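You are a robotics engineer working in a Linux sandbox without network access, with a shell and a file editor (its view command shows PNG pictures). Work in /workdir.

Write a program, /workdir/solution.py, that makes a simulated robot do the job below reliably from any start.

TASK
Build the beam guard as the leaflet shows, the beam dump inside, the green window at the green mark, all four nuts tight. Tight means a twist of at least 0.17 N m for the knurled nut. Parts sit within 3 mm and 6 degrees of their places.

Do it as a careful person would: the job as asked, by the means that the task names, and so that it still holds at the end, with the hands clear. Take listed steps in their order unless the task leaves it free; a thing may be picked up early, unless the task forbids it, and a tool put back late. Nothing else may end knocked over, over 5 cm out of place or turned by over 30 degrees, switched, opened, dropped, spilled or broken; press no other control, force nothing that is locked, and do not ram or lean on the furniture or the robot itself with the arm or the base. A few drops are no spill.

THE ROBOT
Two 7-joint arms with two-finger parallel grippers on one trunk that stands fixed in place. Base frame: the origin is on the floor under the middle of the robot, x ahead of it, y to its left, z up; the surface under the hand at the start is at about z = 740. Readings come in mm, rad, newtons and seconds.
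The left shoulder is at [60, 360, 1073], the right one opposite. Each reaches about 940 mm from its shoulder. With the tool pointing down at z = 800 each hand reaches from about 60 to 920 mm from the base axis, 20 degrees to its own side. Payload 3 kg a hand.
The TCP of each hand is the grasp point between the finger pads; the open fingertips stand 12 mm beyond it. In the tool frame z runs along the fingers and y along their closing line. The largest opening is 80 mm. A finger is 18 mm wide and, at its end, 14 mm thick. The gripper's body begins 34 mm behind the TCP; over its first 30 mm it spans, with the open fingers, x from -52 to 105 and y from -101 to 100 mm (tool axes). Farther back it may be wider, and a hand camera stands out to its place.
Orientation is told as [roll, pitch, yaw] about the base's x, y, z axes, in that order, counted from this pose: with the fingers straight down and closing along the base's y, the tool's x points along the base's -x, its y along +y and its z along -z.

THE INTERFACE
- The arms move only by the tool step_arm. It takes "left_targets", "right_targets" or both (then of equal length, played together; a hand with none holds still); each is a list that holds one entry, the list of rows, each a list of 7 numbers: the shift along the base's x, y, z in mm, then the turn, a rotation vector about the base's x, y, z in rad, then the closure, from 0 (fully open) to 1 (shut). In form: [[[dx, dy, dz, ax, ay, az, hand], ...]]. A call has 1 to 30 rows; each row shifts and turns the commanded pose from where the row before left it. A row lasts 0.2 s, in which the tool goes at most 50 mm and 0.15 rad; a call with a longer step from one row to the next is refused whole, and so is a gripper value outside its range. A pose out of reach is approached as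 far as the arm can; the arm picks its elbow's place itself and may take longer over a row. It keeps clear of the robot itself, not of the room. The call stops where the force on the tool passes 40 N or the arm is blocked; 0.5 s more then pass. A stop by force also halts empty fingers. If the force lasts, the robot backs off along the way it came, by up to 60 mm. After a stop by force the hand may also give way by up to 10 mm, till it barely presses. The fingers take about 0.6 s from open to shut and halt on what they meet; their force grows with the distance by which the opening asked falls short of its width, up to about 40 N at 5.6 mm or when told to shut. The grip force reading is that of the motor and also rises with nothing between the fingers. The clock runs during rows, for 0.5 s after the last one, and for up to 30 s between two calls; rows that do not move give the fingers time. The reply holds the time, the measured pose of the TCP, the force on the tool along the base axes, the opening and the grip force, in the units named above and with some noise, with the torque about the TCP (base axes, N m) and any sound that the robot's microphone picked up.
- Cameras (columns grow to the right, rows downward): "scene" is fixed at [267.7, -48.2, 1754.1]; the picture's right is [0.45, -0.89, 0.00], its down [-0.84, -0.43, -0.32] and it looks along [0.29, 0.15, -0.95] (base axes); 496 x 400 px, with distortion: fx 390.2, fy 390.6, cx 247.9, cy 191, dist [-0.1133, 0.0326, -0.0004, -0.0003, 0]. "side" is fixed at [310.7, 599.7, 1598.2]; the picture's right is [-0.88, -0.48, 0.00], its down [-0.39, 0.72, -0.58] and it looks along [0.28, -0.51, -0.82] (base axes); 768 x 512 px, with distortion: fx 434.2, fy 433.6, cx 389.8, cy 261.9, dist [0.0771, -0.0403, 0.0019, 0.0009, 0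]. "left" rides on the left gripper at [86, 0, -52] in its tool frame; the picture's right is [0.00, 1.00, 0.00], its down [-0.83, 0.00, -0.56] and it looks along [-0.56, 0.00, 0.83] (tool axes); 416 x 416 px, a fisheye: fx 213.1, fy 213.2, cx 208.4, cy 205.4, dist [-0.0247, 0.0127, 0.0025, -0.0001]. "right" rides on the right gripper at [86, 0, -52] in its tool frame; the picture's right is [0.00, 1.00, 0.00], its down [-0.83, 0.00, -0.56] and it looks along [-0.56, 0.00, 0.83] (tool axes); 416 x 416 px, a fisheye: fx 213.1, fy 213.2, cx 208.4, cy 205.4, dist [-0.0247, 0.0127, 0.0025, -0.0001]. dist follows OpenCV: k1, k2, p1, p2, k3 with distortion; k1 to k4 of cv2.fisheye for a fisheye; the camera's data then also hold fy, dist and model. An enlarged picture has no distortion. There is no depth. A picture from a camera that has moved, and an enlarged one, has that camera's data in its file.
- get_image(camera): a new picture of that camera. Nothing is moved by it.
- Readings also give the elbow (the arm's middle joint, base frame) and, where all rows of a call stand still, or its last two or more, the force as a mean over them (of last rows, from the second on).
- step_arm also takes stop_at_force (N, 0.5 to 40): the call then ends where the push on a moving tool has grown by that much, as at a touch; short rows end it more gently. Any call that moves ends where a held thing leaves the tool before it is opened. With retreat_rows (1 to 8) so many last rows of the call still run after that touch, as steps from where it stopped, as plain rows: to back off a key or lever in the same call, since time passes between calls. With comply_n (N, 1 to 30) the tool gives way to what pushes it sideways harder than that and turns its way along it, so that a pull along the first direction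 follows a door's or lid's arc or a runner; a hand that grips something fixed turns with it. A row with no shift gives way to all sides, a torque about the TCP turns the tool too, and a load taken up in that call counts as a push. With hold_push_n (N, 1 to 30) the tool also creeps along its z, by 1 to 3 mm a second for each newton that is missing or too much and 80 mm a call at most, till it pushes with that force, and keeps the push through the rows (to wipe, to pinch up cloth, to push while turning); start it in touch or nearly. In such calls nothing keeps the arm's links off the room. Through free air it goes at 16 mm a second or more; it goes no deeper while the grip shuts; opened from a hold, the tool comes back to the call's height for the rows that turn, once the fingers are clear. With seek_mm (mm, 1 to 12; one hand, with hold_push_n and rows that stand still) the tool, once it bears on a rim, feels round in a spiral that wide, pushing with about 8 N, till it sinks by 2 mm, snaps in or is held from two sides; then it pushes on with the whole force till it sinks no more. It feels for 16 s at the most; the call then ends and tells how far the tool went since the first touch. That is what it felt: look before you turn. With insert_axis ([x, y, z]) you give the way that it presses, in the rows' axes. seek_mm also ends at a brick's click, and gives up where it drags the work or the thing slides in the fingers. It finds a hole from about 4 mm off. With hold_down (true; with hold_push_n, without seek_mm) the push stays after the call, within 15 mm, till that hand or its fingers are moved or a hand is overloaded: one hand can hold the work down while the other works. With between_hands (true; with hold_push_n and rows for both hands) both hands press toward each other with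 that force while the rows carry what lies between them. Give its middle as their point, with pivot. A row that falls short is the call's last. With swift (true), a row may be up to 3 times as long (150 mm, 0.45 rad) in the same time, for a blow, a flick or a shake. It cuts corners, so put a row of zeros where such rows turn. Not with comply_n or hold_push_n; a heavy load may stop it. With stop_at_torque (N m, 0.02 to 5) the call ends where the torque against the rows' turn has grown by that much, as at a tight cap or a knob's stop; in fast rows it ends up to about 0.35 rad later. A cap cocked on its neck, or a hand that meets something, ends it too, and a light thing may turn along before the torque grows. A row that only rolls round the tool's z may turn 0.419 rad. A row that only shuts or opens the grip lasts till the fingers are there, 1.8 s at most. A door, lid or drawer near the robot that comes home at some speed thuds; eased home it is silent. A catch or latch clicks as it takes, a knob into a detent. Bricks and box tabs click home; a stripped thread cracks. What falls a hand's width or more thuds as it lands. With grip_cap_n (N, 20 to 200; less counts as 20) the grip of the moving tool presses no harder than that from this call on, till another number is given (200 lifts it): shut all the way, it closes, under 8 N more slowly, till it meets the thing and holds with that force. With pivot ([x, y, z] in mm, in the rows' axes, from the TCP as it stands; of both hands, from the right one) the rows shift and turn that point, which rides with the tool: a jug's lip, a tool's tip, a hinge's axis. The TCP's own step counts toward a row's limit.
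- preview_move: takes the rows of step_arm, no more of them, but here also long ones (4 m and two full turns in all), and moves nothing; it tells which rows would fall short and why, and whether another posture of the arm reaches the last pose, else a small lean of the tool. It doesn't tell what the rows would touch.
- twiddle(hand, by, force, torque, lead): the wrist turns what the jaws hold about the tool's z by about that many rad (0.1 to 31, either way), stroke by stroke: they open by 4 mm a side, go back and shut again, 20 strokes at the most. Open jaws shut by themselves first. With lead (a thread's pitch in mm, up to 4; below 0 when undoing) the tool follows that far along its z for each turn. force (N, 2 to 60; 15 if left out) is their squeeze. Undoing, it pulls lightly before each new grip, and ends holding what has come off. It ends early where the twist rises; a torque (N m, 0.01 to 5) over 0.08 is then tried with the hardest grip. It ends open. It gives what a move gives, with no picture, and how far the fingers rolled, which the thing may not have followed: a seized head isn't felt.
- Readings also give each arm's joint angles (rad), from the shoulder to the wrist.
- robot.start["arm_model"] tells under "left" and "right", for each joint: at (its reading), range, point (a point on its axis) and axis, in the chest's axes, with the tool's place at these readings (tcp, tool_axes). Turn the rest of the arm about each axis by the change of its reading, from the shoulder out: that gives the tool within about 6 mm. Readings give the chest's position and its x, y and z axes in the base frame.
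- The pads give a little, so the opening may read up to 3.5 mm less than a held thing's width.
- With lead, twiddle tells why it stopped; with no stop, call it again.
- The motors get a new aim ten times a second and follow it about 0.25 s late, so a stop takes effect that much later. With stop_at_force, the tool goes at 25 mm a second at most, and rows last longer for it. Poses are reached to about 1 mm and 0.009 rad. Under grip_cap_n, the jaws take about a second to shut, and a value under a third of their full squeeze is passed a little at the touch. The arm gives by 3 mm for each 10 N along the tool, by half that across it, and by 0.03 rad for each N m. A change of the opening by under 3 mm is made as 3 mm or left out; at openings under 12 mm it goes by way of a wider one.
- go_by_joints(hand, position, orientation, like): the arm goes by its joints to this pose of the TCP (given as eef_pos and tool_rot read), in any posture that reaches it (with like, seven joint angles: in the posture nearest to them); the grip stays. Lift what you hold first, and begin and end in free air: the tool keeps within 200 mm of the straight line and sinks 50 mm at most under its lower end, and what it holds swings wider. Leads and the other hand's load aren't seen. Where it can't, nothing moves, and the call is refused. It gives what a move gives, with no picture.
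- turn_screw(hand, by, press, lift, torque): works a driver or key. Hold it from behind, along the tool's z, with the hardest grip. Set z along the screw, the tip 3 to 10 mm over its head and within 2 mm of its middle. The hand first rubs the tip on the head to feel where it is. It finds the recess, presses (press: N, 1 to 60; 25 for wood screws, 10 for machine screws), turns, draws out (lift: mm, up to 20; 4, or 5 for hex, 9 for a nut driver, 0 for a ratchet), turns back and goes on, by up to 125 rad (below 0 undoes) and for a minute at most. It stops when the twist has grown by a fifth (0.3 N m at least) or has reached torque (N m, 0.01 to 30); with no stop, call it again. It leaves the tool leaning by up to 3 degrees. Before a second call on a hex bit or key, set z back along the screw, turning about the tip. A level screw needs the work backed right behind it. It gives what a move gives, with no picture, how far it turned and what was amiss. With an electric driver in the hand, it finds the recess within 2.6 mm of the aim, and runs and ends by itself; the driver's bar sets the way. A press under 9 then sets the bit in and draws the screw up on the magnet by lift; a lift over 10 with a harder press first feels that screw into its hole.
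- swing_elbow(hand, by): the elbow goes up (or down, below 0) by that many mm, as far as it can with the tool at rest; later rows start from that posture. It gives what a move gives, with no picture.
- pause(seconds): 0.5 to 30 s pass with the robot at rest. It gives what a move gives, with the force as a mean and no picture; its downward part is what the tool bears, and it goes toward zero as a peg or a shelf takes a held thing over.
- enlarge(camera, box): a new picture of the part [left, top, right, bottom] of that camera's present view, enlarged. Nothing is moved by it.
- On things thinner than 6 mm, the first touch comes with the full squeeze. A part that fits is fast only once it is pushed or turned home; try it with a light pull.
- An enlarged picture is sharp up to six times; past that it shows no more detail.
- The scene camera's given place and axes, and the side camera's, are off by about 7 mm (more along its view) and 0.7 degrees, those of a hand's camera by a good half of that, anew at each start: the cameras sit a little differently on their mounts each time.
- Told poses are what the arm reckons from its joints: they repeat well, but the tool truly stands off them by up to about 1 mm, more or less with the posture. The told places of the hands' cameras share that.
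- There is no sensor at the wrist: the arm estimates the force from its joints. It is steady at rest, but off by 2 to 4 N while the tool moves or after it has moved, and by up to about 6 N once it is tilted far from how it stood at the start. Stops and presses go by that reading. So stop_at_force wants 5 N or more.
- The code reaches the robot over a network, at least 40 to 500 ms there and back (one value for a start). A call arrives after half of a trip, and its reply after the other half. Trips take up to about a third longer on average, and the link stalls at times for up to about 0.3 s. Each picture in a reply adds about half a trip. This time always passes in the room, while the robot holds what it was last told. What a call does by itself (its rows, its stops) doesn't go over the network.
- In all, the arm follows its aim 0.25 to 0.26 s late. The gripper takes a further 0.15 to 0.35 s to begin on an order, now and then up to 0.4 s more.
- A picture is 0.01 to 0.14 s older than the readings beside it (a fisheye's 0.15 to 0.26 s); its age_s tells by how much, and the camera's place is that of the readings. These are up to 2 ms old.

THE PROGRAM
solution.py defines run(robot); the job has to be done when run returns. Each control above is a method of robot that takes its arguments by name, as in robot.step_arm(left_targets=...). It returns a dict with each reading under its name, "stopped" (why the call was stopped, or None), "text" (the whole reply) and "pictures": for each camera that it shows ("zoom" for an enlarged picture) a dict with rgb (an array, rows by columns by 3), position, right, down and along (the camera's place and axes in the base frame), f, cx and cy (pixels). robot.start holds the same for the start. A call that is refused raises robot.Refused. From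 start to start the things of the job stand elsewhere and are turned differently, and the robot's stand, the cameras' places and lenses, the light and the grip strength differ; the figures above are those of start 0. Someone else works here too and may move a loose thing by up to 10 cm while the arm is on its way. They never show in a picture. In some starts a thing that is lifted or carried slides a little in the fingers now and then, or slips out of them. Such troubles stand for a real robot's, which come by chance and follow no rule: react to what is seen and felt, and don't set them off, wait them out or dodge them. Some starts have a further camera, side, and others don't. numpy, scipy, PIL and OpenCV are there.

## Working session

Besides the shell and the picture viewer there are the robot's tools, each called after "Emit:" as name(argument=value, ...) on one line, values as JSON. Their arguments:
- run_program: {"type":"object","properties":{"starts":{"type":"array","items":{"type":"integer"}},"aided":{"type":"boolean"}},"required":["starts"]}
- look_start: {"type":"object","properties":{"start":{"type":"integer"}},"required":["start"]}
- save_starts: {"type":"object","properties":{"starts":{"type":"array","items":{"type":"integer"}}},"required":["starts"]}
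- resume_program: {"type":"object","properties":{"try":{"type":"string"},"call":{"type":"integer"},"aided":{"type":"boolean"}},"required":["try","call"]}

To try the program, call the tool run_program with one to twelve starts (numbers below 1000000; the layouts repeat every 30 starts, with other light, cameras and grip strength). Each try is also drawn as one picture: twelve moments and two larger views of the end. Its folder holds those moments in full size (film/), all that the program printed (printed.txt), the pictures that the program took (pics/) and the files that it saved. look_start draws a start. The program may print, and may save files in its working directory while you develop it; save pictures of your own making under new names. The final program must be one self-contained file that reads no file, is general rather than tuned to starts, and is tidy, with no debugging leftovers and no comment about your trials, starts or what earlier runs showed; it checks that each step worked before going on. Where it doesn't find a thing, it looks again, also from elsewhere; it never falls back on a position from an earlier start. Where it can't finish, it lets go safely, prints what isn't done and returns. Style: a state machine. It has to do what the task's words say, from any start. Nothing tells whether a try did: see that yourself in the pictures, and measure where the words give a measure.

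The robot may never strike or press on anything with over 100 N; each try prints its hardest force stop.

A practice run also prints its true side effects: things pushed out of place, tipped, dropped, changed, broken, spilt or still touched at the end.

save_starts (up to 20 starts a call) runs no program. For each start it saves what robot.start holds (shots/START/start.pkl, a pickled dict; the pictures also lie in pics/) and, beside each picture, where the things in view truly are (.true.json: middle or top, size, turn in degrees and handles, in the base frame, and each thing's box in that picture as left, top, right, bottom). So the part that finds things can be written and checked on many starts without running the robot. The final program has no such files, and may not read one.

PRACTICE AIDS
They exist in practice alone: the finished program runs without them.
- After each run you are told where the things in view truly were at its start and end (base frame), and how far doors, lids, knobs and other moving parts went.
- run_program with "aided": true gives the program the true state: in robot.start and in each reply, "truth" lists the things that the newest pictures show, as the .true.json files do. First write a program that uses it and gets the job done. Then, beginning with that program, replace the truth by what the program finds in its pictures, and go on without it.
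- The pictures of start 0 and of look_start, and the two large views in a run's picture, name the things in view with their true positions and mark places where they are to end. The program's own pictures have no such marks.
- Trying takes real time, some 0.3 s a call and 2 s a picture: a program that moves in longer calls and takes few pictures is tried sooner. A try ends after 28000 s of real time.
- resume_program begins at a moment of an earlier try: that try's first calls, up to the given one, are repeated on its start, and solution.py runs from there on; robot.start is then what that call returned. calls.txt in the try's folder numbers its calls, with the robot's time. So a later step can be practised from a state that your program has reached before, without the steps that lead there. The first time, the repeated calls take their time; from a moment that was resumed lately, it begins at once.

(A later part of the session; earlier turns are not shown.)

```bash
cd /workdir; cat src/e_bench.py src/f_plan.py
```

```text
# ---------------------------------------------------------------- what is where

AREA = (220, -600, 960, 520)
MAP_CELL = 4.0
ROUGH, COARSE, FINE = (6, 4, 2.5, 1.5), (8, 5, 3, 2, 1.2), (3, 2, 1.2, 0.8, 0.5)    # how far the rounds of a fit look for edges


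def solids_of(things):
    return [solid for thing in things for solid in thing.solids()]


def spread_of(kind, shift, height, lean, turn):
    return shift, shift, height, lean, lean, turn if kind.period else 0


def bench_colour(view):
    points = level_grid((330, -450, 750, 450), TABLE, 10)
    colours = view.sample(points)[view.shows(points)]
    return np.median(colours[colours @ LIGHT >= np.median(colours @ LIGHT)], 0)


def distinct(found, distance):
    """The poses with the best support among those that lie close together."""
    kept = []
    for pose, support in sorted(found, key=lambda pair: -pair[1]):
        if all(apart(pose, other) > distance for other, _ in kept):
            kept.append((pose, support))
    return kept


def has_colour(view, kind, pose, bench):
    if kind.patch is None:
        return True
    colour = np.median(view.sample(apply(pose, kind.patch[None]))[0], 0) - bench
    if kind is NUT:
        return colour @ DARK > 0.5 and 0 < colour @ BLUE < 0.3 and abs(colour @ GREEN) < 0.15
    return colour @ kind.paint > max(0.2, *(colour @ tone - 0.01 for tone in (RED, GREEN, BLUE)))


def measure(views, kind, guess, reaches, solids):
    """Fits a loose part, which may lie anyhow. Of poses that fit about as well, one wins that explains more edges, is
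    level, lies as was guessed and rests on the bench."""
    def likeliest(found):
        def merit(pose, support):
            height = 0 if kind.rack else Thing(kind, pose).skin()[:, 2].min() - TABLE
            evidence = (support - 0.7 * best(found)[1]) * points(pose) / points(best(found)[0])
            level = (abs(pose[2, 2]) > 1 - 1e-8) * (0.12 if pose[2, 2] > 0 else 0.06)
            familiar = 0.04 * (pose[:3, 2] @ guess[:3, 2] > 0.9)
            return evidence + level + familiar + np.interp(height, (-12, -5, -1.5, 1.5, 4), (-0.4, -0.2, 0, 0, -0.13))

        return max(found, key=lambda pair: merit(*pair))

    def points(pose):
        return sum(len(kind.shape(apply(inv(pose), view.eye))) for view in views)

    def near(start, lean):
        return fit(views, kind.shape, start, spread_of(kind, 10, 10 if lean else 5, lean, 0.1), reaches, solids)

    def turned(yaw, tilt, up=0):
        return frame(*middle + up * sight / sight[2], yaw, tilt) @ frame(*-kind.middle)

    middle = apply(guess, kind.middle)
    solids = [*solids, *(rack.moved(guess) for rack in kind.rack if tilt_of(guess) < 0.3)]
    sight, found = unit(views[0].eye - middle), [near(guess, 0.2)]
    if tilt_of(guess) < 0.3 or not kind.period:
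        found += [near(turned(yaw_of(guess), 0, up), 0) for up in (0, -5, 7)]
        found += [near(turned(yaw_of(guess) + turn, 0), 0) for turn in (-0.07, 0.07) if kind.period]
    if not kind.period:
        found += [near(turned(0, np.pi, up), 0) for up in (0, -5)]
        if best(found)[1] < 0.75:
            found += [near(turned(yaw, tilt), 0.2) for tilt in (0.8, QUARTER) for yaw in np.arange(8) * np.pi / 4]
        found.append(near(likeliest(found)[0] @ kind.overturned(), 0.2))
    pose, support = likeliest(found)
    if not kind.period and tilt_of(pose) > 1e-4:
        pose = frame(*pose[:3, 3], np.arctan2(pose[1, 2], pose[0, 2]), tilt_of(pose))
    return pose, support


def likeness(view, kind, solids):
    """For each pixel, from 0 to 1, how much it looks like this kind of part; NaN where a known thing stands."""
    colour = cv2.GaussianBlur(view.log, (0, 0), 1) - bench_colour(view).astype(np.float32)
    vivid = np.max([colour @ tone for tone in (RED, GREEN, BLUE, YELLOW)], 0)
    if kind is POST:
        slope = cv2.Sobel(colour @ LIGHT, -1, 1, 0) + 1j * cv2.Sobel(colour @ LIGHT, -1, 0, 1)
        stripes = np.abs(ndimage.gaussian_filter(slope ** 2 / (np.abs(slope) ** 2 + 0.04), 2.5))
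        like = np.clip(3 * stripes, 0, 1) * np.clip((0.45 - vivid) / 0.1, 0, 1)
    elif kind is NUT:
        like = np.clip((colour @ DARK - 0.5) / 0.4, 0, 1) * (colour @ BLUE < 0.4)
    else:
        like = np.clip((colour @ kind.paint - 0.15) / 0.15, 0, 1) * (colour @ kind.paint >= vivid)
    hidden = np.zeros(like.shape, np.uint8)
    for solid in solids:
        points = apply(solid.pose, corners(np.add(solid.half, 1)))
        backdrop = solid.half[2] < 0.2 * solid.half[0] and not (kind is NUT and solid.half[0] > 80)
        if not backdrop and apply(inv(view.pose), points)[:, 2].min() > 20:
            cv2.fillConvexPoly(hidden, cv2.convexHull(view.project(points).astype(np.int32)), 1)
    return np.where(hidden, np.nan, like).astype(np.float32)


def aloft(points, solids):
    """How far points hang over the bench, its low trays and the known things."""
    return min([points[:, 2].min() - TABLE - 25, *(solid.distance(points).min() for solid in solids)])


def plausible(views, thing, solids):
    """Whether a thing rests on the bench or on something, outside the known things and in sight."""
    skin = thing.skin()
    core, middle = thing.middle + 0.7 * (skin - thing.middle), thing.middle[None]
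    sights = sum(view.shows(middle)[0] and not any(solid.hides(middle, view.eye)[0] for solid in solids) for view in views)
    buried = sum(np.mean(solid.distance(core) <= 0) for solid in solids)
    return skin[:, 2].min() > TABLE - 6 and aloft(skin, solids) < 6 and buried < 0.15 and sights > 0


def carve(views, kind, grid, solids):
    """For each point of a grid in space, from 0 to 1, how well the views agree that it belongs to this kind of part."""
    seen = []
    for view in views:
        at = view.project(grid.reshape(len(grid), -1, 3)).astype(np.float32) - 0.5
        like = cv2.remap(likeness(view, kind, solids), at, None, cv2.INTER_NEAREST, borderValue=np.nan)
        seen.append(like.reshape(grid.shape[:3]))
    count = np.sum(~np.isnan(seen), 0)
    return np.nan_to_num(np.fmin.reduce(seen) + np.nansum(seen, 0) / np.maximum(count, 1)) / 2 * count / (count + 0.3)


def layings(hull, grid, kind, solids):
    """For each of the likeliest lumps in a carved space, the poses in which the part fills it best."""
    skin = kind.solids[0].skin(max(kind.solids[0].half) / 2.1) - kind.middle
    body, radius = skin - 2 * np.sign(skin) * (np.abs(skin) > 2), norm(skin, axis=1).max()
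    size = np.clip(np.median(kind.solids[0].half), 8, 25) / MAP_CELL
    inside, around = (ndimage.gaussian_filter(hull, k * size, mode=("nearest", "nearest", "constant")) for k in (0.6, 1.5))
    lumps = inside - around
    sites = np.argwhere((lumps == ndimage.maximum_filter(lumps, 15)) & (lumps > 0.05))
    sites = sorted(sites, key=lambda site: -lumps[tuple(site)])
    sites = [site for site in sites if aloft(grid[tuple(site)][None], solids) < radius]

    rim, reach = 50, int(radius / MAP_CELL / 2) + 3
    hull = np.pad(hull, rim)
    turns = Rotation.random(2000 if kind.period else 300, random_state=0).as_rotvec()
    turned, strides = np.array([twist([0, 0, 0, *turn]) for turn in turns]), np.array(hull.strides) // hull.itemsize
    inner, outer = (np.round(points @ turned[:, :3, :3].swapaxes(1, 2) / MAP_CELL).astype(int) @ strides
                    for points in (body, skin + 7 * unit(skin)))
    for site in sites[:6]:
        cells = site + rim + np.argwhere(np.ones((2 * reach + 1,) * 3)) - reach
        cells = cells[hull[tuple(cells.T)] > 0.4]
        if len(cells) == 0:
            continue
        cells = cells[np.random.default_rng(0).permutation(len(cells))[:600]]
        scores = np.array([hull.take(at + inner).mean(1) - 0.3 * hull.take(at + outer).mean(1) for at in cells @ strides])
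        peaks, poses = scores.max(0), []
        for _ in range(16):
            i = np.argmax(peaks)
            middle = grid[0, 0, 0] + (cells[np.argmax(scores[:, i])] - rim) * MAP_CELL
            poses.append(frame(*middle) @ turned[i] @ frame(*-kind.middle))
            peaks[angle_between(turned[:, None], turned[i] @ kind.turns()).min(1) < (0.25 if kind.period else 0.6)] = -1
        yield poses


def hunt(views, kind, area, solids):
    """Finds parts that lie anyhow: carves out the space that looks like the part, lays the part into it in many ways, and
    fits those to the edges. Gives poses with their supports, the best first."""
    def settle(start):
        pose, support = fit(views, kind.shape, start, spread_of(kind, 15, 15, 0.3, 0.3), (8, 6, 4, 3, 2, 1.5), solids)
        return pose, support * plausible(views, Thing(kind, pose), solids)

    grid = np.stack([level_grid(area, z, MAP_CELL) for z in np.arange(TABLE + 2, TABLE + 160, MAP_CELL)], 2)
    found = [best(map(settle, poses)) for poses in layings(carve(views, kind, grid, solids), grid, kind, solids)]
    found = distinct(found, 20)[:3]
    hops = [frame(*kind.middle) @ twist(sign * hop) @ frame(*-kind.middle)
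            for hop in np.diag((7, 7, 12, 0.15, 0.15, 0.6)) for sign in (1, -1)]
    for i, (pose, support) in enumerate(found):
        while 0.2 < support < 0.7 and (hopped := best(settle(pose @ hop) for hop in hops))[1] > support + 0.03:
            pose, support = found[i] = hopped
    return [measure(views, kind, kind.uprightest(pose), (3, 2, 1.5), solids) for pose, support in found if support > 0.25]


class Bench:
    def __init__(self):
        self.base = None
        self.fitted = {}     # for each filled seat, its part's pose on the base
        self.loose = []
        self.leaflets = []
        self.vain = []       # things that were not there on a closer look
        self.room = None     # for each cell of the map, the distance to the nearest cell that is not bare bench

    def guard(self, base=None, fitted=None):
        base, fitted = self.base if base is None else base, self.fitted if fitted is None else fitted
        return [Thing(BASE, base), *(Thing(seat.kind, base @ pose) for seat, pose in fitted.items())]

    def guard_without(self, seat):
        return self.guard(fitted={other: pose for other, pose in self.fitted.items() if other is not seat})

    def solids(self, without=(), guard=None):
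        if guard is None:
            guard = [] if self.base is None else self.guard()
        things = [*self.leaflets, *self.loose, *guard]
        wall = [upright(leaflet.pose[0, 3] + 250, 0, TABLE, 1500, 100, 1000) for leaflet in self.leaflets]
        return wall + solids_of(thing for thing in things if thing not in without)

    def lacking(self, kind):
        empty = sum(seat.kind is kind and seat not in self.fitted for seat in SEATS)
        return empty - sum(thing.kind is kind for thing in self.loose)

    def doubts(self, kind, pose):
        return sum(thing.kind is kind and apart(thing.pose, pose) < 20 for thing in self.vain)

    def taken(self, pose):
        return any(norm((thing.pose - pose)[:3, 3]) < 11 for thing in [*self.loose, *self.guard()])

    def room_at(self, points):
        cells = np.round((points[..., :2] - AREA[:2]) / MAP_CELL).astype(int)
        return self.room[tuple(np.clip(cells, 0, np.array(self.room.shape) - 1).T)]

    def find_leaflets(self, views):
        face = [(96.5 * (t - 1), y, 265 * t) for t in np.linspace(0.02, 0.4, 8) for y in np.linspace(-200, 200, 30)]
        tones, found = [bench_colour(view) for view in views], []
        for view in views:
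            for guess, _ in scan(view, moved(frame(z=TABLE), LEAFLET.outline), LEAFLET, (650, -900, 1050, 900), 12):
                if abs(yaw_of(guess)) < 0.6:
                    spread = spread_of(LEAFLET, 30, 1, 0, 0.1)
                    pose, support = fit(views, leaflet_shape, raised(guess, TABLE), spread, (30, 20, 12, 8, 5))
                    points = apply(pose, face)[None]
                    colours = np.vstack([(v.sample(points) - tone)[v.shows(points)] for v, tone in zip(views, tones)])
                    card = np.sum((colours @ BLUE > 0.08) & (colours @ LIGHT > -0.25)) / (len(colours) + 20)
                    if card > 0.5 and support > 0.25:
                        found.append((pose, support * card))
        self.leaflets = [Thing(LEAFLET, pose) for pose, _ in distinct(found, 400)]

    def map_room(self, views):
        grid, bare = level_grid(AREA, TABLE, MAP_CELL), False
        for view in views:
            colour = view.sample(grid, 1.0) - bench_colour(view)
            plain = (np.abs(colour @ BLUE) < 0.1) & (np.abs(colour @ GREEN) < 0.07) & (colour @ LIGHT > -0.6)
            bare |= plain & view.shows(grid)
        self.room = cv2.distanceTransform(bare.astype(np.uint8), cv2.DIST_L2, 5) * MAP_CELL

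    def fit_base(self, views, guess, reaches, fitted=None):
        """Fits the base, leaving out the edges that its own parts hide."""
        guess = at_height(guess, PLATE_TOP)
        parts = solids_of(self.guard(guess, fitted)[1:])
        spread = spread_of(BASE, 2 * reaches[0], 1.5, 0, 0.03 * reaches[0])
        return fit(views, roofed_shape if STEPS[-2][0] in self.fitted else base_shape, guess, spread, reaches, parts)

    def find_base(self, views):
        """Looks for the base where it was, and failing that all over the bench."""
        pose, support = (None, 0) if self.base is None else self.fit_base(views, self.base, (20, 10, 6, 4))
        if support < 0.5:
            outline = moved(frame(z=PLATE_TOP), BASE.outline)
            guesses = [guess for view in views for guess, _ in scan(view, outline, BASE, AREA, 2)]
            found = [self.fit_base(views, guess @ turn, (10, 6, 4)) for guess in guesses for turn in QUARTERS]
            pose, support = best([(pose, support), *found])
        if support < 0.35:
            raise Setback("the base is not to be seen")
        self.base = pose

    def sightings(self, view, kind, area, count, solids):
        """The parts of one kind that a view may show standing on the bench, each with its support."""
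        found, tone = [], bench_colour(view)
        for guess, _ in scan(view, moved(frame(z=kind.top), kind.outline), kind, area, count):
            guess = raised(guess, kind.top)
            middle = guess[None, :3, 3]
            hidden = any(solid.hides(middle, view.eye)[0] for solid in solids)
            if not hidden and np.abs(apply(inv(self.base), middle)[0, :2]).max() > 88 and not self.doubts(kind, guess):
                found.append(fit([view], kind.shape, guess, spread_of(kind, 10, 3, 0, 0.1), ROUGH, solids))
        return [(pose, support) for pose, support in found
                if support > kind.sure and has_colour(view, kind, pose, tone) and not self.taken(pose)]

    def find_parts(self, views):
        self.loose = []
        for kind in filter(self.lacking, PARTS):
            wanted, solids = self.lacking(kind), self.solids()
            seen = [pair for view in views for pair in self.sightings(view, kind, AREA, 2 * wanted + 8, solids)]
            votes = [(pose, sum(support ** 2 for other, support in seen if apart(pose, other) < 18))
                     for pose, _ in distinct(seen, 20)]
            for guess, _ in distinct(votes, 20)[:wanted]:
                pose, support = measure(views, kind, guess, ROUGH, solids)
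                self.loose.append(Thing(kind, pose if support > kind.sure else guess))

    def strays(self, views, kind, area, least):
        """Parts that stand or lie anyhow in the area and are not known yet, the likeliest first."""
        area, solids = np.r_[np.maximum(area[:2], AREA[:2]), np.minimum(area[2:], AREA[2:])], self.solids()
        standing = distinct([pair for view in views for pair in self.sightings(view, kind, area, 4, solids)], 20)
        found = hunt(views, kind, area, solids) + [measure(views, kind, pose, ROUGH, solids) for pose, _ in standing]
        found = [(pose, support * 0.7 ** self.doubts(kind, pose)) for pose, support in found
                 if plausible(views, Thing(kind, pose), solids) and not self.taken(pose)]
        return [Thing(kind, pose, examined=True) for pose, support in distinct(found, 20) if support > least]


# ---------------------------------------------------------------- what to move next, and how

CLEARANCES = (3.5, 0.7)     # wanted round the hand, and enough at a pinch
LEANS = [side * lean for lean in (0.2, 0.45, 0.7, 0.85, 1.0, 1.15, 1.3, 1.5, 1.8, 2.05, 2.25, 2.45, 2.6, 2.8, 3.1)
         for side in (1, -1)]
MOST_PULL = 42              # how far the base may be drawn from its place
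SPAN = 56                   # the opening with which both fingertips rest on a lying post
FINISHED = {seat: seat.pose for seat in SEATS}


@dataclass
class Errand:
    """One arm takes one thing from its origin to a target, which is a seat or a free spot on the bench."""
    thing: Thing
    arm: Arm
    grip: np.ndarray
    origin: np.ndarray
    target: np.ndarray
    strain: float
    seat: Seat = None
    place: np.ndarray = None  # the target as a pose on the base
    dragged: bool = False


def clearance(points, solids):
    """The least distance between the points and the solids, up to 30."""
    low, high, least = points.min(0), points.max(0), 30
    for solid in solids:
        middle, extent = solid.pose[:3, 3], np.abs(solid.pose[:3, :3]) @ solid.half + least
        if (low < middle + extent).all() and (middle - extent < high).all():
            least = solid.distance(points[points[:, 2] < middle[2] + extent[2]]).min(initial=least)
    return least


def sunk(hand, gap, floor=TABLE):
    """By how much the fingers are too low over a floor, or the rest of the hand over the bench."""
    heights = hand_skin(gap) @ hand[2, :3] + hand[2, 3]
    return max(floor + 1.5 - heights.min(), TABLE + 11 - heights[:len(HAND_SKIN)].min(), 0)


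def easiest(errands):
    possible = [errand for errand in errands if errand and errand.strain < np.inf]
    return min(possible, key=lambda errand: errand.strain, default=None)


class Planner:
    def __init__(self, bench, arms):
        self.bench, self.arms = bench, arms
        self.failed = []     # poses of a hand that are better not tried again
        self.margin = CLEARANCES[0]

    def strain(self, arm, hand, gap, rise, solids):
        """How awkward a pose of the hand is; infinite if it is out of reach or too close to something."""
        slack = min(arm.slack(hand), arm.slack(backed(hand, rise))) if tilt_of(hand) < 1.15 else -1
        if slack < 0 or sunk(hand, gap) > 0.5:
            return np.inf
        skin = apply(hand, hand_skin(gap))
        free, height = clearance(skin, solids), skin[:, 2] - TABLE
        if free >= self.margin and abs(hand[2, 1]) > 0.1:
            free = min(free, *(clearance(apply(backed(hand, way), hand_skin(gap)), solids) for way in (20, 45)))
        if tilt_of(hand) > 0.5:
            free = min(free, *((solid.distance(arm.wrist_joint(hand)) - 66) / 4 for solid in solids))
        if free < self.margin:
            return np.inf
        clutter = sum(np.mean(self.bench.room_at(skin[height < limit]) == 0) for limit in (20, 75) if height.min() < limit)
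        failures = sum(apart(hand, other) < 30 and angle_between(hand, other) < 0.4 for other in self.failed)
        return 40 / (min(slack, 150) + 10) + 20 / free + 4 * tilt_of(hand) + 2 * hand[2, 0] + 3 * clutter + 3 * failures

    def errand(self, thing, targets, leans, seat=None, hover=0):
        """The easiest way to bring the thing to one of the targets, or to at most hover over it, if there is one."""
        kind, options, solids = thing.kind, [], self.bench.solids([thing])
        gap, origins = kind.opening, thing.pose @ kind.turns()
        rise, foot = seat.entry + 10 if seat else 40, thing.skin()[:, 2].min()
        floor = foot + 3 if foot > TABLE + 6 else TABLE
        for arm, grip in product(self.arms, kind.grips(leans, thing.tipped)):
            if clearance(apply(grip, hand_skin(gap)), kind.solids) < 1:
                continue
            hands = [raised(hand, min(sunk(hand, gap, floor), 7 if kind is NUT else 3)) for hand in origins @ grip]
            taking = [self.strain(arm, hand, gap, 45, solids) + 8 * abs(hand[2, 1]) for hand in hands]
            i = np.argmin(taking)
            if taking[i] < np.inf:
                grip = inv(origins[i]) @ hands[i]
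                lifts = [hover if seat else min(sunk(pose @ grip, gap), hover) for pose in targets]
                placing = [self.strain(arm, raised(pose @ grip, lift), gap, rise, solids) + 6 * tilt_of(pose) + 0.2 * lift
                           for pose, lift in zip(targets, lifts)]
                j = np.argmin(placing)
                target, strain = raised(targets[j], lifts[j]), taking[i] + placing[j]
                options.append(Errand(thing, arm, grip, origins[i], target, strain, seat, inv(self.bench.base) @ target))
        return easiest(options)

    def fitting(self, things, seats, leans=(0,), slide=0.0):
        """An errand that fills one of the seats. The part is let go with that share of its way in left to slide."""
        return easiest(self.errand(thing, self.bench.base @ raised(seat.pose, seat.thread) @ thing.kind.turns(), leans, seat,
                                   slide * seat.entry) for thing, seat in product(things, seats))

    def free_spots(self, thing, radius):
        """Bare places clear of the finished guard: the roomiest ones between the arms, and the nearest ones."""
        bench = self.bench
        spots = level_grid((330, -450, 820, 450), TABLE, 10).reshape(-1, 3)
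        spots = spots[bench.room_at(spots) > radius + 20]
        solids = bench.solids([thing], bench.guard(fitted=FINISHED))
        low, high = (np.min([solid.distance(spots + (0, 0, z)) for solid in solids], 0) for z in (5, 115))
        slack = np.array([230 - np.abs(norm(spots[:, :2] - arm.shoulder[:2], axis=1) - 530) for arm in self.arms])
        room, way = np.minimum(low, 60) + np.minimum(high, 120), norm((spots - thing.middle)[:, :2], axis=1)
        found = []
        for score, reach, count in ((room - 0.05 * way, slack.min(0), 3), (room - way, slack.max(0), 1)):
            good = [i for i in np.argsort(-score) if low[i] > radius + 25 and way[i] > 40 and reach[i] > 0][:200]
            found.append([pose for pose, _ in distinct([(frame(*spots[i]), score[i]) for i in good], 60)[:count]])
        return found

    def resting(self, thing, tips, hover):
        """An errand that takes the thing to a free spot and lets it go there, tipped either way by one of these angles."""
        kind = thing.kind
        rests = [Thing(kind, frame(yaw=yaw, pitch=tip) @ frame(*-kind.middle))
                 for yaw in np.arange(12) * np.pi / 6 for tip in np.unique(np.outer(tips, (1, -1)))]
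        poses = [raised(rest.pose, 3 - rest.skin()[:, 2].min()) for rest in rests]
        for spots in filter(None, self.free_spots(thing, np.abs(rests[0].skin()[:, :2]).max())):
            targets = [spot @ pose for spot in spots for pose in poses]
            if errand := self.errand(thing, targets, (0,), None, hover) or self.errand(thing, targets, LEANS, None, hover):
                return errand
        return None

    def shifting(self, things):
        """An errand that takes one of the things to a free spot: stood up if that can be done, else turned half of the way,
        else as it lies. A round part may be let go tipped, as it rights itself."""
        for thing in things:
            kind, overturned = thing.kind, tilt_of(thing.pose) > 2.3
            if kind.rack or (thing.shifted and not thing.tipped):
                continue
            ways = [(np.linspace(0, kind.rights, 4), 6 * kind.rights) if thing.tipped else ((0,), 0)]
            if overturned:
                ways.append(((1.3, QUARTER, 1.8), 32))
            if thing.tipped and not thing.shifted:
                ways.append(((np.pi if overturned else QUARTER,), 0))
            for tips, hover in ways:
                if errand := self.resting(thing, tips, hover):
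                    return errand
        return None

    def awkward_nuts(self):
        """The loose nuts that could not be taken straight from above once the guard stands."""
        def strain(nut):
            return min(self.strain(arm, raised(nut.pose @ turn, 2.5), NUT.opening + 6, 40, solids)
                       for arm, turn in product(self.arms, NUT.turns()))

        bench = self.bench
        solids = bench.solids(bench.loose, bench.guard(fitted=FINISHED))
        return [thing for thing in bench.loose if thing.kind is NUT and (thing.tipped or strain(thing) == np.inf)]

    def blockers(self, things):
        """The taller loose things round these, the nearest first."""
        near = [(norm(other.middle - thing.middle), other) for thing in things for other in self.bench.loose
                if other.corners()[:, 2].max() > thing.corners()[:, 2].max() + 20]
        return [other for distance, other in sorted(near, key=lambda pair: pair[0]) if distance < 135]

    def next_errand(self, seats):
        """Clears awkward nuts and fallen parts while that is easy, fills one of the seats, or else makes room for that."""
        things = [thing for thing in self.bench.loose if thing.kind is seats[0].kind]
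        fallen = [thing for thing in things if thing.tipped]
        for self.margin in CLEARANCES:
            errand = (self.shifting(self.awkward_nuts()) or self.fitting(fallen, seats) or self.shifting(fallen)
                      or easiest(self.dragging(thing) for thing in fallen if thing.kind is POST)
                      or self.fitting(things, seats) or self.fitting(things, seats, LEANS[:2]) or self.shifting(things)
                      or self.shifting(self.blockers(things)) or self.fitting(things, seats, LEANS)
                      or self.fitting(things, seats, LEANS, 0.2))
            if errand:
                break
        self.margin = CLEARANCES[0]
        return errand

    def dragging(self, post):
        """For a lying post that cannot be taken: an errand that slides and turns it under the fingertips to where it can."""
        def taking(spot):
            return min(self.strain(arm, spot @ take, POST.opening + 8, 45, solids) for arm, take in product(self.arms, takes))

        def pushing(arm, push, way):
            return max(self.strain(arm, spot @ push, SPAN, 45, solids) for spot in way)

        start = frame(*post.middle[:2], TABLE, np.arctan2(-post.pose[0, 2], post.pose[1, 2]))
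        skin, solids, options = apply(inv(start), post.skin()) + (0, 0, 3), self.bench.solids([post]), []
        top, leans = skin[np.abs(skin[:, 1]) < 46, 2].max() - 3, (0, 0.3, -0.3)
        takes = [frame(0, y, 21, yaw, lean) for y, yaw, lean in product((0, 35, -35), (QUARTER, -QUARTER), leans)]
        pushes = [frame(0, 0, top + 9 * abs(lean), yaw, lean) @ frame(z=12) for yaw, lean in product((0, np.pi), leans)]
        pushes = [(arm, push) for arm, push in product(self.arms, pushes) if pushing(arm, push, [start]) < np.inf]
        if not pushes or taking(start) < np.inf:
            return None
        moves = np.array(list(product(range(-180, 181, 15), range(-180, 181, 15), np.linspace(-1.6, 1.6, 11))))
        for effort, x, y, yaw in sorted(zip(norm(moves * (1, 1, 60), axis=1), *moves.T)):
            if len(options) >= 16:
                break
            shares = np.linspace(1, 0, int(effort / 15) + 1, endpoint=False)
            way = [frame(t * x, t * y) @ start @ frame(yaw=t * yaw) for t in shares]
            if all(clearance(apply(spot, skin), solids) > 1 for spot in way) and taking(way[0]) < np.inf:
                swept = np.vstack([apply(spot, skin) for spot in way])
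                clutter = np.sum((self.bench.room_at(swept) == 0) & (post.solids()[0].distance(swept) > 15)) / len(skin)
                strain, target = taking(way[0]) + effort / 50 + 8 * clutter, way[0] @ inv(start) @ post.pose
                options += [Errand(post, arm, inv(post.pose) @ start @ push, post.pose, target, strain + more, dragged=True)
                            for arm, push in pushes if (more := pushing(arm, push, way)) < np.inf]
        return easiest(options)

    def sweep(self, arm, nut, solids):
        """The poses of the hand along the widest arc through which it can turn a nut on its rod."""
        hand = raised(frame(*nut[:3, 3]), 2)
        poses = [hand @ frame(yaw=arm.middle_yaw(hand) + roll) for roll in np.linspace(1, -1, 21) * (arm.roll_limit - 0.05)]
        arcs = groupby(poses, lambda pose: self.strain(arm, pose, NUT.opening, 40, solids) < np.inf)
        return max([list(arc) for free, arc in arcs if free], key=len, default=[])

    def pull_needed(self, earlier):
        """How far the base has to come nearer for the arms to reach its farthest rod, within MOST_PULL of where it stood."""
        base = self.bench.base
        hands = [frame(*apply(base, [x, y, 245])) for x, y in RODS]
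        slack = min(max(arm.slack(hand @ frame(yaw=arm.middle_yaw(hand))) for arm in self.arms) for hand in hands)
        allowed = MOST_PULL - (earlier[0][0, 3] - base[0, 3] if earlier else 0)
        return min(22 - slack, allowed) if slack < 8 < allowed else 0

    def in_front_of_base(self, distance):
        solids = Thing(BASE, frame(-distance) @ self.bench.base).solids()
        return [thing for thing in self.bench.loose if clearance(thing.skin(), solids) < 8]
```

```bash
cd /workdir; ls runs/029_start179 runs/029_start179/film; cat runs/029_start179/printed.txt | tail -30; cat dev/nt.sh; cat src/z_dev.py src/x_ex.py src/w_ex.py
```

```text
runs/029_start179:
calls.txt
film
film.png
fits.pkl
log.pkl
notes.txt
pics
printed.txt
solution.py
states.pkl

runs/029_start179/film:
00_0s.png
01_58s.png
02_136s.png
03_190s.png
04_264s.png
05_371s.png
06_463s.png
07_639s.png
08_897s.png
09_1141s.png
10_1331s.png
11_1560s.png
INSERT: the green window has slipped out
PLAN: no green window is to be had
PLAN: no green window is to be had
The green window is not where it was seen.
PLAN: no green window is to be had
PLAN: no green window is to be had
PLAN: no green window is to be had
The green window is not where it was seen.
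PLAN: no green window is to be had
PLAN: no green window is to be had
Not done: green window not fitted, roof not fitted, nut not fitted, nut not fitted, nut not fitted, nut not fitted
# notes of a run between two calls, condensed
awk -v a=$2 -v b=${3:-99999} '$1>=a && $1<=b' /workdir/runs/$1/notes.txt | grep -v "${4:-base base\|seat \|feel\|SOUND\|load \|== INSERT\|== CHECK\|== RECOVER\|STOP\|stroke\|== SET_DOWN\|== TIGHTEN}" | sed 's/  */ /g; s/\[ /[/g; s/ d \[.*//; s/\([0-9]\)\.[0-9]*\([] ]\)/\1\2/4g' | cut -c1-${W:-150}


# ======== development only
import pickle, time, traceback, sys
np.set_printoptions(suppress=True,precision=2,linewidth=200)
def S(p): return np.r_[p[:3,3],np.degrees(Rotation.from_matrix(p[:3,:3]).as_euler('xyz'))]
class Rec:
    def __init__(s,robot):
        s.robot=robot; s.start=robot.start; s.Refused=robot.Refused; s.log=[]; s.tag=None; s.n=0; s.t=0; s.q7=9
    def __getattr__(s,name):
        def call(**k):
            d=inject(s,k) if name=='step_arm' else getattr(s.robot,name)(**k); s.n+=1; s.t=d.get('time_s',s.t)
            e={a:b for a,b in d.items() if a!='pictures'}
            e['pictures']={c:{**p,'rgb':cv2.imencode('.jpg',p['rgb'],[1,95])[1]} for c,p in d.get('pictures',{}).items()}
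            s.log.append((s.tag,name,k,e))
            if d.get('stopped') and 'asked' not in d['stopped']: note('STOP',d['stopped'][:150])
            for l in d['text'].split('\n'):
                if l.lower().startswith(('sound','heard','micro')) or 'thud' in l or 'crack' in l: note('SOUND',l[:100])
            return d
        return call
MODE=0
MODES={1:{'post':.6,'beam dump':.8},2:{'nut':.6,'roof':.7},3:{'blue panel':.5,'green window':.6},4:{'post':.35,'beam dump':.5,'nut':.35,'roof':.4}}
ODDS=MODES.get(MODE,{}); RNG=None; JOB=None; CARRY=[None,None]
def inject(s,k):
    side='left' if 'left_targets' in k else 'right'; arm=JOB.arms[side=='right']
    if not arm.load or not ODDS or ('left_targets' in k and 'right_targets' in k): return s.robot.step_arm(**k)
    if CARRY[0] is not arm.load:
        CARRY[:]=arm.load,(int(RNG.integers(6,24)) if RNG.random()<ODDS.get(arm.load.kind.name,0)*(.3 if JOB.errand.thing.tipped or JOB.errand.thing.shifted else 1) else 10**6)
    rows=k[side+'_targets'][0]
    if len(rows)<CARRY[1] or 'stop_at_force' in k:
        CARRY[1]-=len(rows)*('stop_at_force' not in k); return s.robot.step_arm(**k)
    c=1-(arm.load.kind.width+5)/80; n=max(CARRY[1],1); CARRY[1]=10**6
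    s.robot.step_arm(**{side+'_targets':[rows[:n]+[r[:6]+[c] for r in rows[n:n+1]]+[[0]*6+[c]]*5]})
    d=s.robot.step_arm(**{side+'_targets':[[[0]*6+[1]]]}); note('INJECT',arm.load.kind.name,d[side+'_eef_pos']); return d
REC=None; LINES=[]; FITS=[]
def note(*a): LINES.append(f'{REC.n} {REC.t:.0f} '+' '.join(map(str,a)))
_print=print
def print(*a): note('PRINT',*a); _print(*a)
def _wrap(cls,name,after):
    f=getattr(cls,name)
    def g(self,*a,**k):
        r=f(self,*a,**k); after(self,r,*a,**k); return r
    setattr(cls,name,g)
def _state(name):
    f=getattr(Job,name)
    def g(self):
        REC.tag=name; e=self.errand
        if name!='plan': note('==',name.upper(),*((e.thing.kind.name,e.arm.side,S(e.origin),'->',S(e.target),f'strain {e.strain:.1f}') if name in('pick','drag') else ()))
        pickle.dump(dict(n=REC.n,state=name,bench=dict(base=self.bench.base,fitted=[(SEATS.index(s),p) for s,p in self.bench.fitted.items()],loose=[(t.kind.name,t.pose) for t in self.bench.loose],leaflets=[t.pose for t in self.bench.leaflets],room=self.bench.room.astype(np.uint8) if name=='plan' and self.bench.room is not None else None),leads=[(t.kind.name,t.pose) for t in self.leads],mounts=[a.mount for a in self.arms]),open('states.pkl','ab'))
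        return f(self)
    setattr(Job,name,g)
for _n in State:
    if hasattr(Job,_n.name.lower()): _state(_n.name.lower())
def _win(s,v,*a): v.n=REC.n; REC.log[-1][3]['mount']=s.mount; REC.log[-1][3]['hand']=v.hand
_wrap(Arm,'window',_win)
_wrap(Arm,'feel',lambda s,r,*a,**k:note(f'   feel {r:.1f}',np.array(REC.log[-1][3][s.side+'_ft_force'])))
def _mv(s,r,*a,**k):
    if 'stop_at_torque' in k: e=REC.log[-1][3]; note('   stroke',r,f'roll {s.roll(s.pose):.2f} q7 {e[s.side+"_joint angles"][6]} z {s.pose[2,3]:.1f} gap {s.gap} grip {e[s.side+"_grasp_force"]}',np.array(e[s.side+'_ft_force']))
_wrap(Arm,'move',_mv)
_wrap(Job,'calibrate',lambda s,r,arm:note('   mount',arm.side,S(inv(MOUNT)@arm.mount),S(s.bench.base)))
_wrap(Bench,'find_parts',lambda s,r,v:note('   parts',*[f'{t.kind.name[-4:]}{S(t.pose)[[0,1,2,4]].round().astype(int)}' for t in s.loose],'leaf',*[S(t.pose)[[0,1,5]].round() for t in s.leaflets]))
_wrap(Bench,'strays',lambda s,r,v,k,*a:note('   strays',k.name,*[f'{t.middle.round()}{S(t.pose)[3:].round()}' for t in r[:3]]))
_hunt=hunt
def hunt(*a):
    t=time.process_time(); r=_hunt(*a); note('   hunt',*[f'{s:.2f}' for p,s in r],f'{time.process_time()-t:.0f}s'); return r
_fit=fit; _best={}
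def fit(views,shape,guess,spread,reaches,solids=()):
    r=_fit(views,shape,guess,spread,reaches,solids)
    if r[1]>=_best.get(shape,(0,0,0,-1))[3]: _best[shape]=([getattr(v,'n',None) for v in views],guess,r[0],r[1],list(solids)+views[-1].screen)
    return r
def _sight(name):
    f=getattr(Job,name)
    def g(self,arm,*a,**kw):
        _best.clear()
        try: return f(self,arm,*a,**kw)
        finally:
            for k in (BASE,DUMP,POST,PANEL,WINDOW,ROOF,NUT):
                if k.shape in _best and (k is not BASE or name=='sight_base'):
                    ns,gs,p,s,sol=_best[k.shape]; FITS.append((name,k.name,ns,p,s,[(x.pose,x.half,x.radius) for x in sol]))
                    note('  ',name[6:],k.name[-4:],f'{s:.2f}',*((S(arm.load.pose) if arm.load else 0,) if name=='sight_load' else (S(inv(self.bench.base)@p),) if name=='sight_seat' else (S(p)[[0,1,2,4,5]],'d',S(inv(gs)@p)[[0,1,2,5]])))
    setattr(Job,name,g)
for _n in ('sight_base','sight_load','sight_loose','sight_seat'): _sight(_n)
def run(robot):
    global REC,JOB,RNG
    REC=Rec(robot); note('odds',ODDS); RNG=np.random.default_rng(int(robot.start['pictures']['scene']['rgb'].sum()))
    try: JOB=Job(REC); JOB.run()
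    except Exception: note(traceback.format_exc()); _print(traceback.format_exc()[-600:])
    finally:
        pickle.dump(REC.log,open('log.pkl','wb')); pickle.dump(FITS,open('fits.pkl','wb')); open('notes.txt','w').write('\n'.join(LINES)+'\n')

def restore(robot,run,n,state='plan'):
    global REC,JOB,RNG
    s0=pickle.load(open(f'/workdir/shots/{int(run.split("start")[1])%30}/start.pkl','rb'))
    log=pickle.load(open(f'/workdir/runs/{run}/log.pkl','rb')); f=open(f'/workdir/runs/{run}/states.pkl','rb'); ST=[]
    try:
        while True: ST.append(pickle.load(f))
    except EOFError: pass
    REC=Rec(robot); REC.start=s0; RNG=np.random.default_rng(0); JOB=j=Job(REC); b=j.bench
    s=[s for s in ST if s['n']==n and s['state']==state][-1]; B=s['bench']; K={k.name:k for k in PARTS}
    b.base=B['base']; b.fitted={SEATS[i]:p for i,p in B['fitted']}; b.loose=[Thing(K[k],p) for k,p in B['loose']]; b.leaflets=[Thing(LEAFLET,p) for p in B['leaflets']]
    b.room=[t['bench']['room'] for t in ST if t['n']<=n and t['bench']['room'] is not None][-1].astype(float); j.leads=[Thing(K[k],p) for k,p in s['leads']]
    e=robot.pause(seconds=.5); j.surveys=1; j.pulls=[b.base]*4
    for a,m in zip(j.arms,s['mounts']): a.mount=m; a.calibrated=True; a.read(e); a.aim=a.pose; a.closure=float(np.clip(1-a.gap/80,0,1)) if a.gap<78 else 0.
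    return j
def run(robot):
    try: experiment(robot)
    except Exception: note(traceback.format_exc()); _print(traceback.format_exc()[-600:])
    finally:
        pickle.dump(REC.log,open('log.pkl','wb')); pickle.dump(FITS,open('fits.pkl','wb')); open('notes.txt','w').write('\n'.join(LINES)+'\n')
def experiment(robot):
    j=restore(robot,'022_start85',227); b=j.bench
    th=[t for t in b.loose if t.tipped][0]; arm=j.arms[1]; j.clear_way(arm)
    for gap,deep,d,turn in ((60,3,(-25,-45),-.55),(60,1.5,(0,20),.4),(76,4,(0,-20),-.4)):
        ax=th.pose[:3,2]; yaw=wrap(np.arctan2(ax[1],ax[0])-QUARTER,np.pi)
        hand=frame(*th.middle[:2],TABLE+42,yaw)
        j.look_out(arm,hand); arm.open_to(gap)
        j.travel(arm,hand); arm.move(raised(hand,10),step=12); print('short',arm.feel(raised(hand,-8),6),arm.pose[2,3])
        arm.move(raised(arm.aim,-deep)); print(REC.log[-1][3]['right_ft_force'])
        arm.move(frame(*d)@arm.aim@frame(yaw=turn),step=5,turn=.05,stop_at_force=20); print(REC.log[-1][3]['right_ft_force'],S(arm.pose))
        j.look_out(arm,arm.aim); v=[arm.look(th.corners(),60)]; j.step_aside(arm,70); v.append(arm.look(th.corners(),60))
        m=th.middle; f=[measure(v,POST,frame(*(m+np.r_[d,0]),turn*k)@frame(*-m)@th.pose,(8,5,3,2),b.solids([th])) for k in (0,.3,.6,1)]; th.pose,s=best(f); print(gap,d,np.degrees(turn),th.middle-m,S(th.pose)[3:],s)
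```

```bash
cd /workdir; cat src/b_vision.py
```

```text
# ---------------------------------------------------------------- edge models
# An edge model has one row for each point: place, direction, and the tone of colour that grows to its left.

ANY = np.zeros(3)
LIGHT = np.ones(3) / 3
DARK = -LIGHT
RED = np.array([1.0, -0.5, -0.5])
GREEN = np.array([-0.5, 1.0, -0.5])
BLUE = np.array([-0.5, -0.5, 1.0])
YELLOW = -BLUE


def line(a, b, tone, pitch=3.0):
    a, b = np.array(a, float), np.array(b, float)
    n = max(1, round(norm(b - a) / pitch))
    along = (np.arange(n)[:, None] + 0.5) / n
    return np.hstack([a + along * (b - a), np.tile(np.r_[unit(b - a), tone], (n, 1))])


def polygon(xy, z, tone, pitch=3.0):
    return np.vstack([line([*xy[i - 1], z], [*xy[i], z], tone, pitch) for i in range(len(xy))])


def rectangle(x, y, hx, hy):
    return [(x - hx, y - hy), (x + hx, y - hy), (x + hx, y + hy), (x - hx, y + hy)]


def circle(x, y, z, r, tone, n=36):
    a = (np.arange(n) + 0.5) * 2 * np.pi / n
    c, s = np.cos(a), np.sin(a)
    return np.column_stack([x + r * c, y + r * s, z + 0 * a, -s, c, 0 * a, np.tile(tone, (n, 1))])


def flanks(x, y, low, high, r, eye, tone, pitch=3.0):
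    d = eye[:2] - (x, y)
    toward, aside = np.arctan2(d[1], d[0]), np.arccos(r / max(norm(d), r))
    right, left = ((x + r * np.cos(toward + s * aside), y + r * np.sin(toward + s * aside)) for s in (1, -1))
    return np.vstack([line([*right, low], [*right, high], tone, pitch), line([*left, high], [*left, low], tone, pitch)])


def block(half, top, eye, tone, pitch, creases=False):
    """The outline of a box as the eye sees it, and on request the edges within that outline."""
    half, middle = np.array(half, float), np.array([0, 0, top - half[2]])
    faces = [sign * axis for axis in np.eye(3) for sign in (1, -1)]
    shown = [(eye - middle) @ face > half @ np.abs(face) for face in faces]
    edges = [np.empty((0, 9))]
    for (i, face), (j, other) in product(enumerate(faces), repeat=2):
        if shown[i] and face @ other == 0 and (not shown[j] or (creases and i < j)):
            at, along = middle + (face + other) * half, np.cross(face, other) * (half - 0.7)
            spacing = min(pitch, norm(along) / (5 if creases else 2))
            edges.append(line(at - along, at + along, ANY if shown[j] else tone, spacing))
    return np.vstack(edges)


def drum(r, low, high, eye, tone, n=48):
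    """The outline of a cylinder as the eye sees it."""
    edges = [flanks(0, 0, low + 1, high - 1, r, eye, tone, 2)] if norm(eye[:2]) > r + 0.3 * abs(eye[2]) else []
    for z, up in ((high, 1), (low, -1)):
        rim = circle(0, 0, z, r, tone, n)
        wall = ((eye - rim[:, :3])[:, :2] * rim[:, :2]).sum(1) > 0
        cap = (eye[2] - z) * up > 0
        rim[:, 3:6] *= up if cap else -up
        edges.append(rim[wall != cap])
    return np.vstack(edges)


def moved(pose, edges):
    return np.hstack([apply(pose, edges[:, :3]), edges[:, 3:6] @ pose[:3, :3].T, edges[:, 6:]])


# ---------------------------------------------------------------- pictures

MOUNT = frame(-86.4, 0, 52.0, QUARTER) @ frame(roll=np.pi - np.arcsin(0.5627))


class View:
    """An undistorted picture, in the logarithm of its colours, from a hand's camera."""

    def __init__(self, log, f, centre, hand, mount):
        self.log, self.f, self.centre, self.hand = log, f, np.array(centre), hand
        self.pose = hand @ mount
        self.screen = []     # the solids of the hand that were in the way

    @property
    def eye(self):
        return self.pose[:3, 3]

    def project(self, points):
        q = (points - self.eye) @ self.pose[:3, :3]
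        return q[..., :2] / np.maximum(q[..., 2:], 1e-3) * self.f + self.centre

    def shows(self, points):
        at = self.project(points)
        return np.minimum(at, self.log.shape[1::-1] - at).min(-1) > 3

    def sample(self, points, blur=0.0):
        grid = np.clip(self.project(points) - 0.5, -9, 9999).astype(np.float32).reshape(len(points), -1, 2)
        log = cv2.GaussianBlur(self.log, (0, 0), blur) if blur > 0.6 else self.log
        return cv2.remap(log, grid, None, cv2.INTER_LINEAR, borderMode=cv2.BORDER_REPLICATE).reshape(points.shape)


def stitch(tiles, mount):
    """Joins overlapping views that were taken from one place."""
    f = tiles[0].f
    low = np.min([-tile.centre / tile.f for tile in tiles], 0)
    high = np.max([(tile.log.shape[1::-1] - tile.centre) / tile.f for tile in tiles], 0)
    rays = np.stack(np.meshgrid(*(np.arange(a + 0.5 / f, b, 1 / f) for a, b in zip(low, high))), -1)
    total, weights = 0, 0
    for tile in tiles:
        at = (rays * tile.f + tile.centre).astype(np.float32)
        weight = np.maximum(np.minimum(at, tile.log.shape[1::-1] - at).min(-1, keepdims=True), 1e-6)
        total += weight * cv2.remap(tile.log, at - 0.5, None, cv2.INTER_LINEAR, borderMode=cv2.BORDER_REPLICATE)
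        weights += weight
    return View((total / weights).astype(np.float32), f, -low * f, tiles[0].hand, mount)


def match_edges(view, shape, pose, reach, solids):
    """For each visible point of the shape: where it is, which way is across, how far off the nearest edge in the picture
    lies, how clear that edge is, and the size of a pixel there."""
    edges = moved(pose, shape(apply(inv(pose), view.eye)))
    edges = edges[view.shows(edges[:, :3])]
    for solid in [*solids, *view.screen]:
        edges = edges[~solid.hides(edges[:, :3], view.eye)]
    if len(edges) == 0:
        return np.empty((0, 9))
    points, along, tone = edges[:, :3], edges[:, 3:6], edges[:, 6:]
    ray = points - view.eye
    side = unit(np.cross(along, ray))
    pixel = (ray @ view.pose[:3, 2]) ** 2 / norm(ray, axis=1) / view.f
    half = np.maximum(reach, 2.5 * pixel)
    n = int(np.clip(np.ceil(np.median(half / pixel) / 0.8), 4, 24))
    across = (np.arange(-n - 3, n + 4) * (half / n)[:, None])[:, :, None, None] * side[:, None, None]
    ahead = (np.arange(-2, 3) * np.maximum(pixel, 0.2)[:, None])[:, None, :, None] * unit(np.cross(ray, side))[:, None, None]
    profile = view.sample(points[:, None, None] + across + ahead).mean(2)
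    slope = (2 * (profile[:, 3:-1] - profile[:, 1:-3]) + profile[:, 4:] - profile[:, :-4]) / 3
    rise = np.where(tone.any(1)[:, None], (slope * tone[:, None]).sum(2), norm(slope, axis=2) / 1.7)
    peaks = np.where((rise[:, 1:-1] >= rise[:, :-2]) & (rise[:, 1:-1] > rise[:, 2:]), rise[:, 1:-1], -1)
    i, k = np.arange(len(edges)), np.argmax(peaks * np.exp(-0.7 * (np.arange(-n, n + 1) / n) ** 2), 1)
    a, b, c = rise[i, k], rise[i, k + 1], rise[i, k + 2]
    offset = (k - n + np.clip(0.5 * (a - c) / np.minimum(a - 2 * b + c, -1e-9), -0.5, 0.5)) * half / n
    return np.column_stack([points, side, offset, np.clip(peaks[i, k] / 0.06 - 0.5, 0, 1), pixel])


def leverage(matches, pose):
    """How far each matched point moves across its edge for a small step of the pose."""
    normal = matches[:, 3:6] @ pose[:3, :3]
    return np.hstack([normal, np.cross(apply(inv(pose), matches[:, :3]), normal)])


def solve(jacobian, matches, reach, error, spread):
    """A robust step toward the edges, held back by a prior, and the share of the points that then lie on an edge."""
    offset, weight, pixel = matches[:, 6:].T
    scale, firm = np.maximum(reach / 3, 0.7 * pixel), 1 / np.maximum(spread, 1e-7) ** 2
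    step = np.zeros(len(spread))
    for soft in (4, 2, 1, 1, 1):
        w = weight / (1 + ((jacobian @ step - offset) / (soft * scale)) ** 2) ** 2 / (3 * scale) ** 2
        step = np.linalg.solve(jacobian.T @ (w[:, None] * jacobian) + np.diag(firm), jacobian.T @ (w * offset) - firm * error)
    return step, np.mean(weight * (np.abs(jacobian @ step - offset) < np.maximum(max(0.4, reach / 3), pixel)))


def fit(views, shape, guess, spread, reaches, solids=()):
    """The pose near the guess at which the shape lies on the pictures' edges, and its support from 0 to 1."""
    pose, support = guess, 0.0
    for reach in reaches:
        matches = np.vstack([match_edges(view, shape, pose, reach, solids) for view in views])
        if len(matches) < 20:
            return guess, 0.0
        step, support = solve(leverage(matches, pose), matches, reach, untwist(inv(guess) @ pose), np.array(spread))
        pose = pose @ twist(step)
    return pose, support


def best(fits):
    return max(fits, key=lambda pair: pair[1])


def fit_mount(views, shape, pose):
    """Finds where the camera sits on its hand from views of one level thing. Gives that, the thing's pose and the support."""
    error, spread = np.eye(4), np.array([50, 50, 0, 0, 0, 1, 3, 3, 3, 0.006, 0.006, 0.006])
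    for reach in (10, 8, 5, 3, 1.5, 1, 0.7):
        for view in views:
            view.pose = view.hand @ MOUNT @ error
        matches = [match_edges(view, shape, pose, reach, ()) for view in views]
        jacobian = np.vstack([np.hstack([leverage(m, pose), -leverage(m, view.pose)]) for m, view in zip(matches, views)])
        step, support = solve(jacobian, np.vstack(matches), reach, np.r_[np.zeros(6), untwist(error)], spread)
        pose, error = pose @ twist(step[:6]), error @ twist(step[6:])
    return MOUNT @ error, pose, support


def level_grid(area, z, cell):
    x, y = np.meshgrid(np.arange(area[0], area[2], cell), np.arange(area[1], area[3], cell), indexing="ij")
    return np.stack([x, y, np.full_like(x, z)], -1)


def scan(view, edges, kind, area, count):
    """The places and turns in the area at which a flat edge model best matches the view, the best first."""
    z, radius, cell = np.median(edges[:, 2]), norm(edges[:, :2], axis=1).max(), kind.cell
    grid = level_grid(np.array(area) + radius * np.array([-1, -1, 1, 1]), z, cell)
    colour, shown = view.sample(grid, 0.4 * cell * view.f / (view.eye[2] - z)), view.shows(grid)
    if kind.paint is not None:
        painted = ((colour - np.median(colour[shown], 0)) @ kind.paint > 0.25).astype(np.uint8)
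        shown &= cv2.dilate(painted, np.ones((5, 5))) > 0
    slope = (cv2.Sobel(colour, -1, 0, 1) + 1j * cv2.Sobel(colour, -1, 1, 0)) * shown[..., None] / 4
    size, layers = [fft.next_fast_len(n) for n in shown.shape], []
    for tone in np.unique(edges[:, 6:], axis=0):
        power = 1 if tone.any() else 2
        field = slope @ tone if tone.any() else (slope ** 2).mean(2)
        field /= np.maximum(np.abs(field), 0.12 ** power)
        layers.append((edges[(edges[:, 6:] == tone).all(1)], power, fft.fft2(field.astype(np.complex64), size)))
    yaws = np.linspace(0, kind.period, max(1, round(kind.period * radius / cell / 2)), endpoint=False)
    top, top_yaw = np.zeros(size), np.zeros(size)
    for yaw in yaws:
        spectrum = 0
        for part, power, field in layers:
            at = (part[:, 0] + 1j * part[:, 1]) * np.exp(1j * yaw) / cell
            stamp = np.zeros(size, np.complex64)
            np.add.at(stamp, (np.round(at.real).astype(int), np.round(at.imag).astype(int)),
                      (1j * (part[:, 3] + 1j * part[:, 4]) * np.exp(1j * yaw)) ** power)
            spectrum = spectrum + field * fft.fft2(stamp).conj()
        score = fft.ifft2(spectrum).real / len(edges)
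        top_yaw[score > top] = yaw
        top = np.maximum(top, score)
    rim = int(radius / cell)
    top, top_yaw, grid = (a[rim:len(shown) - rim, rim:shown.shape[1] - rim] for a in (top, top_yaw, grid))
    peaks = np.argwhere((top > 0.2) & (top == cv2.dilate(np.ascontiguousarray(top), np.ones((11, 11)))))
    peaks = sorted(map(tuple, peaks), key=lambda peak: -top[peak])[:count]
    return [(frame(*grid[peak][:2], 0, top_yaw[peak]), top[peak]) for peak in peaks]
```

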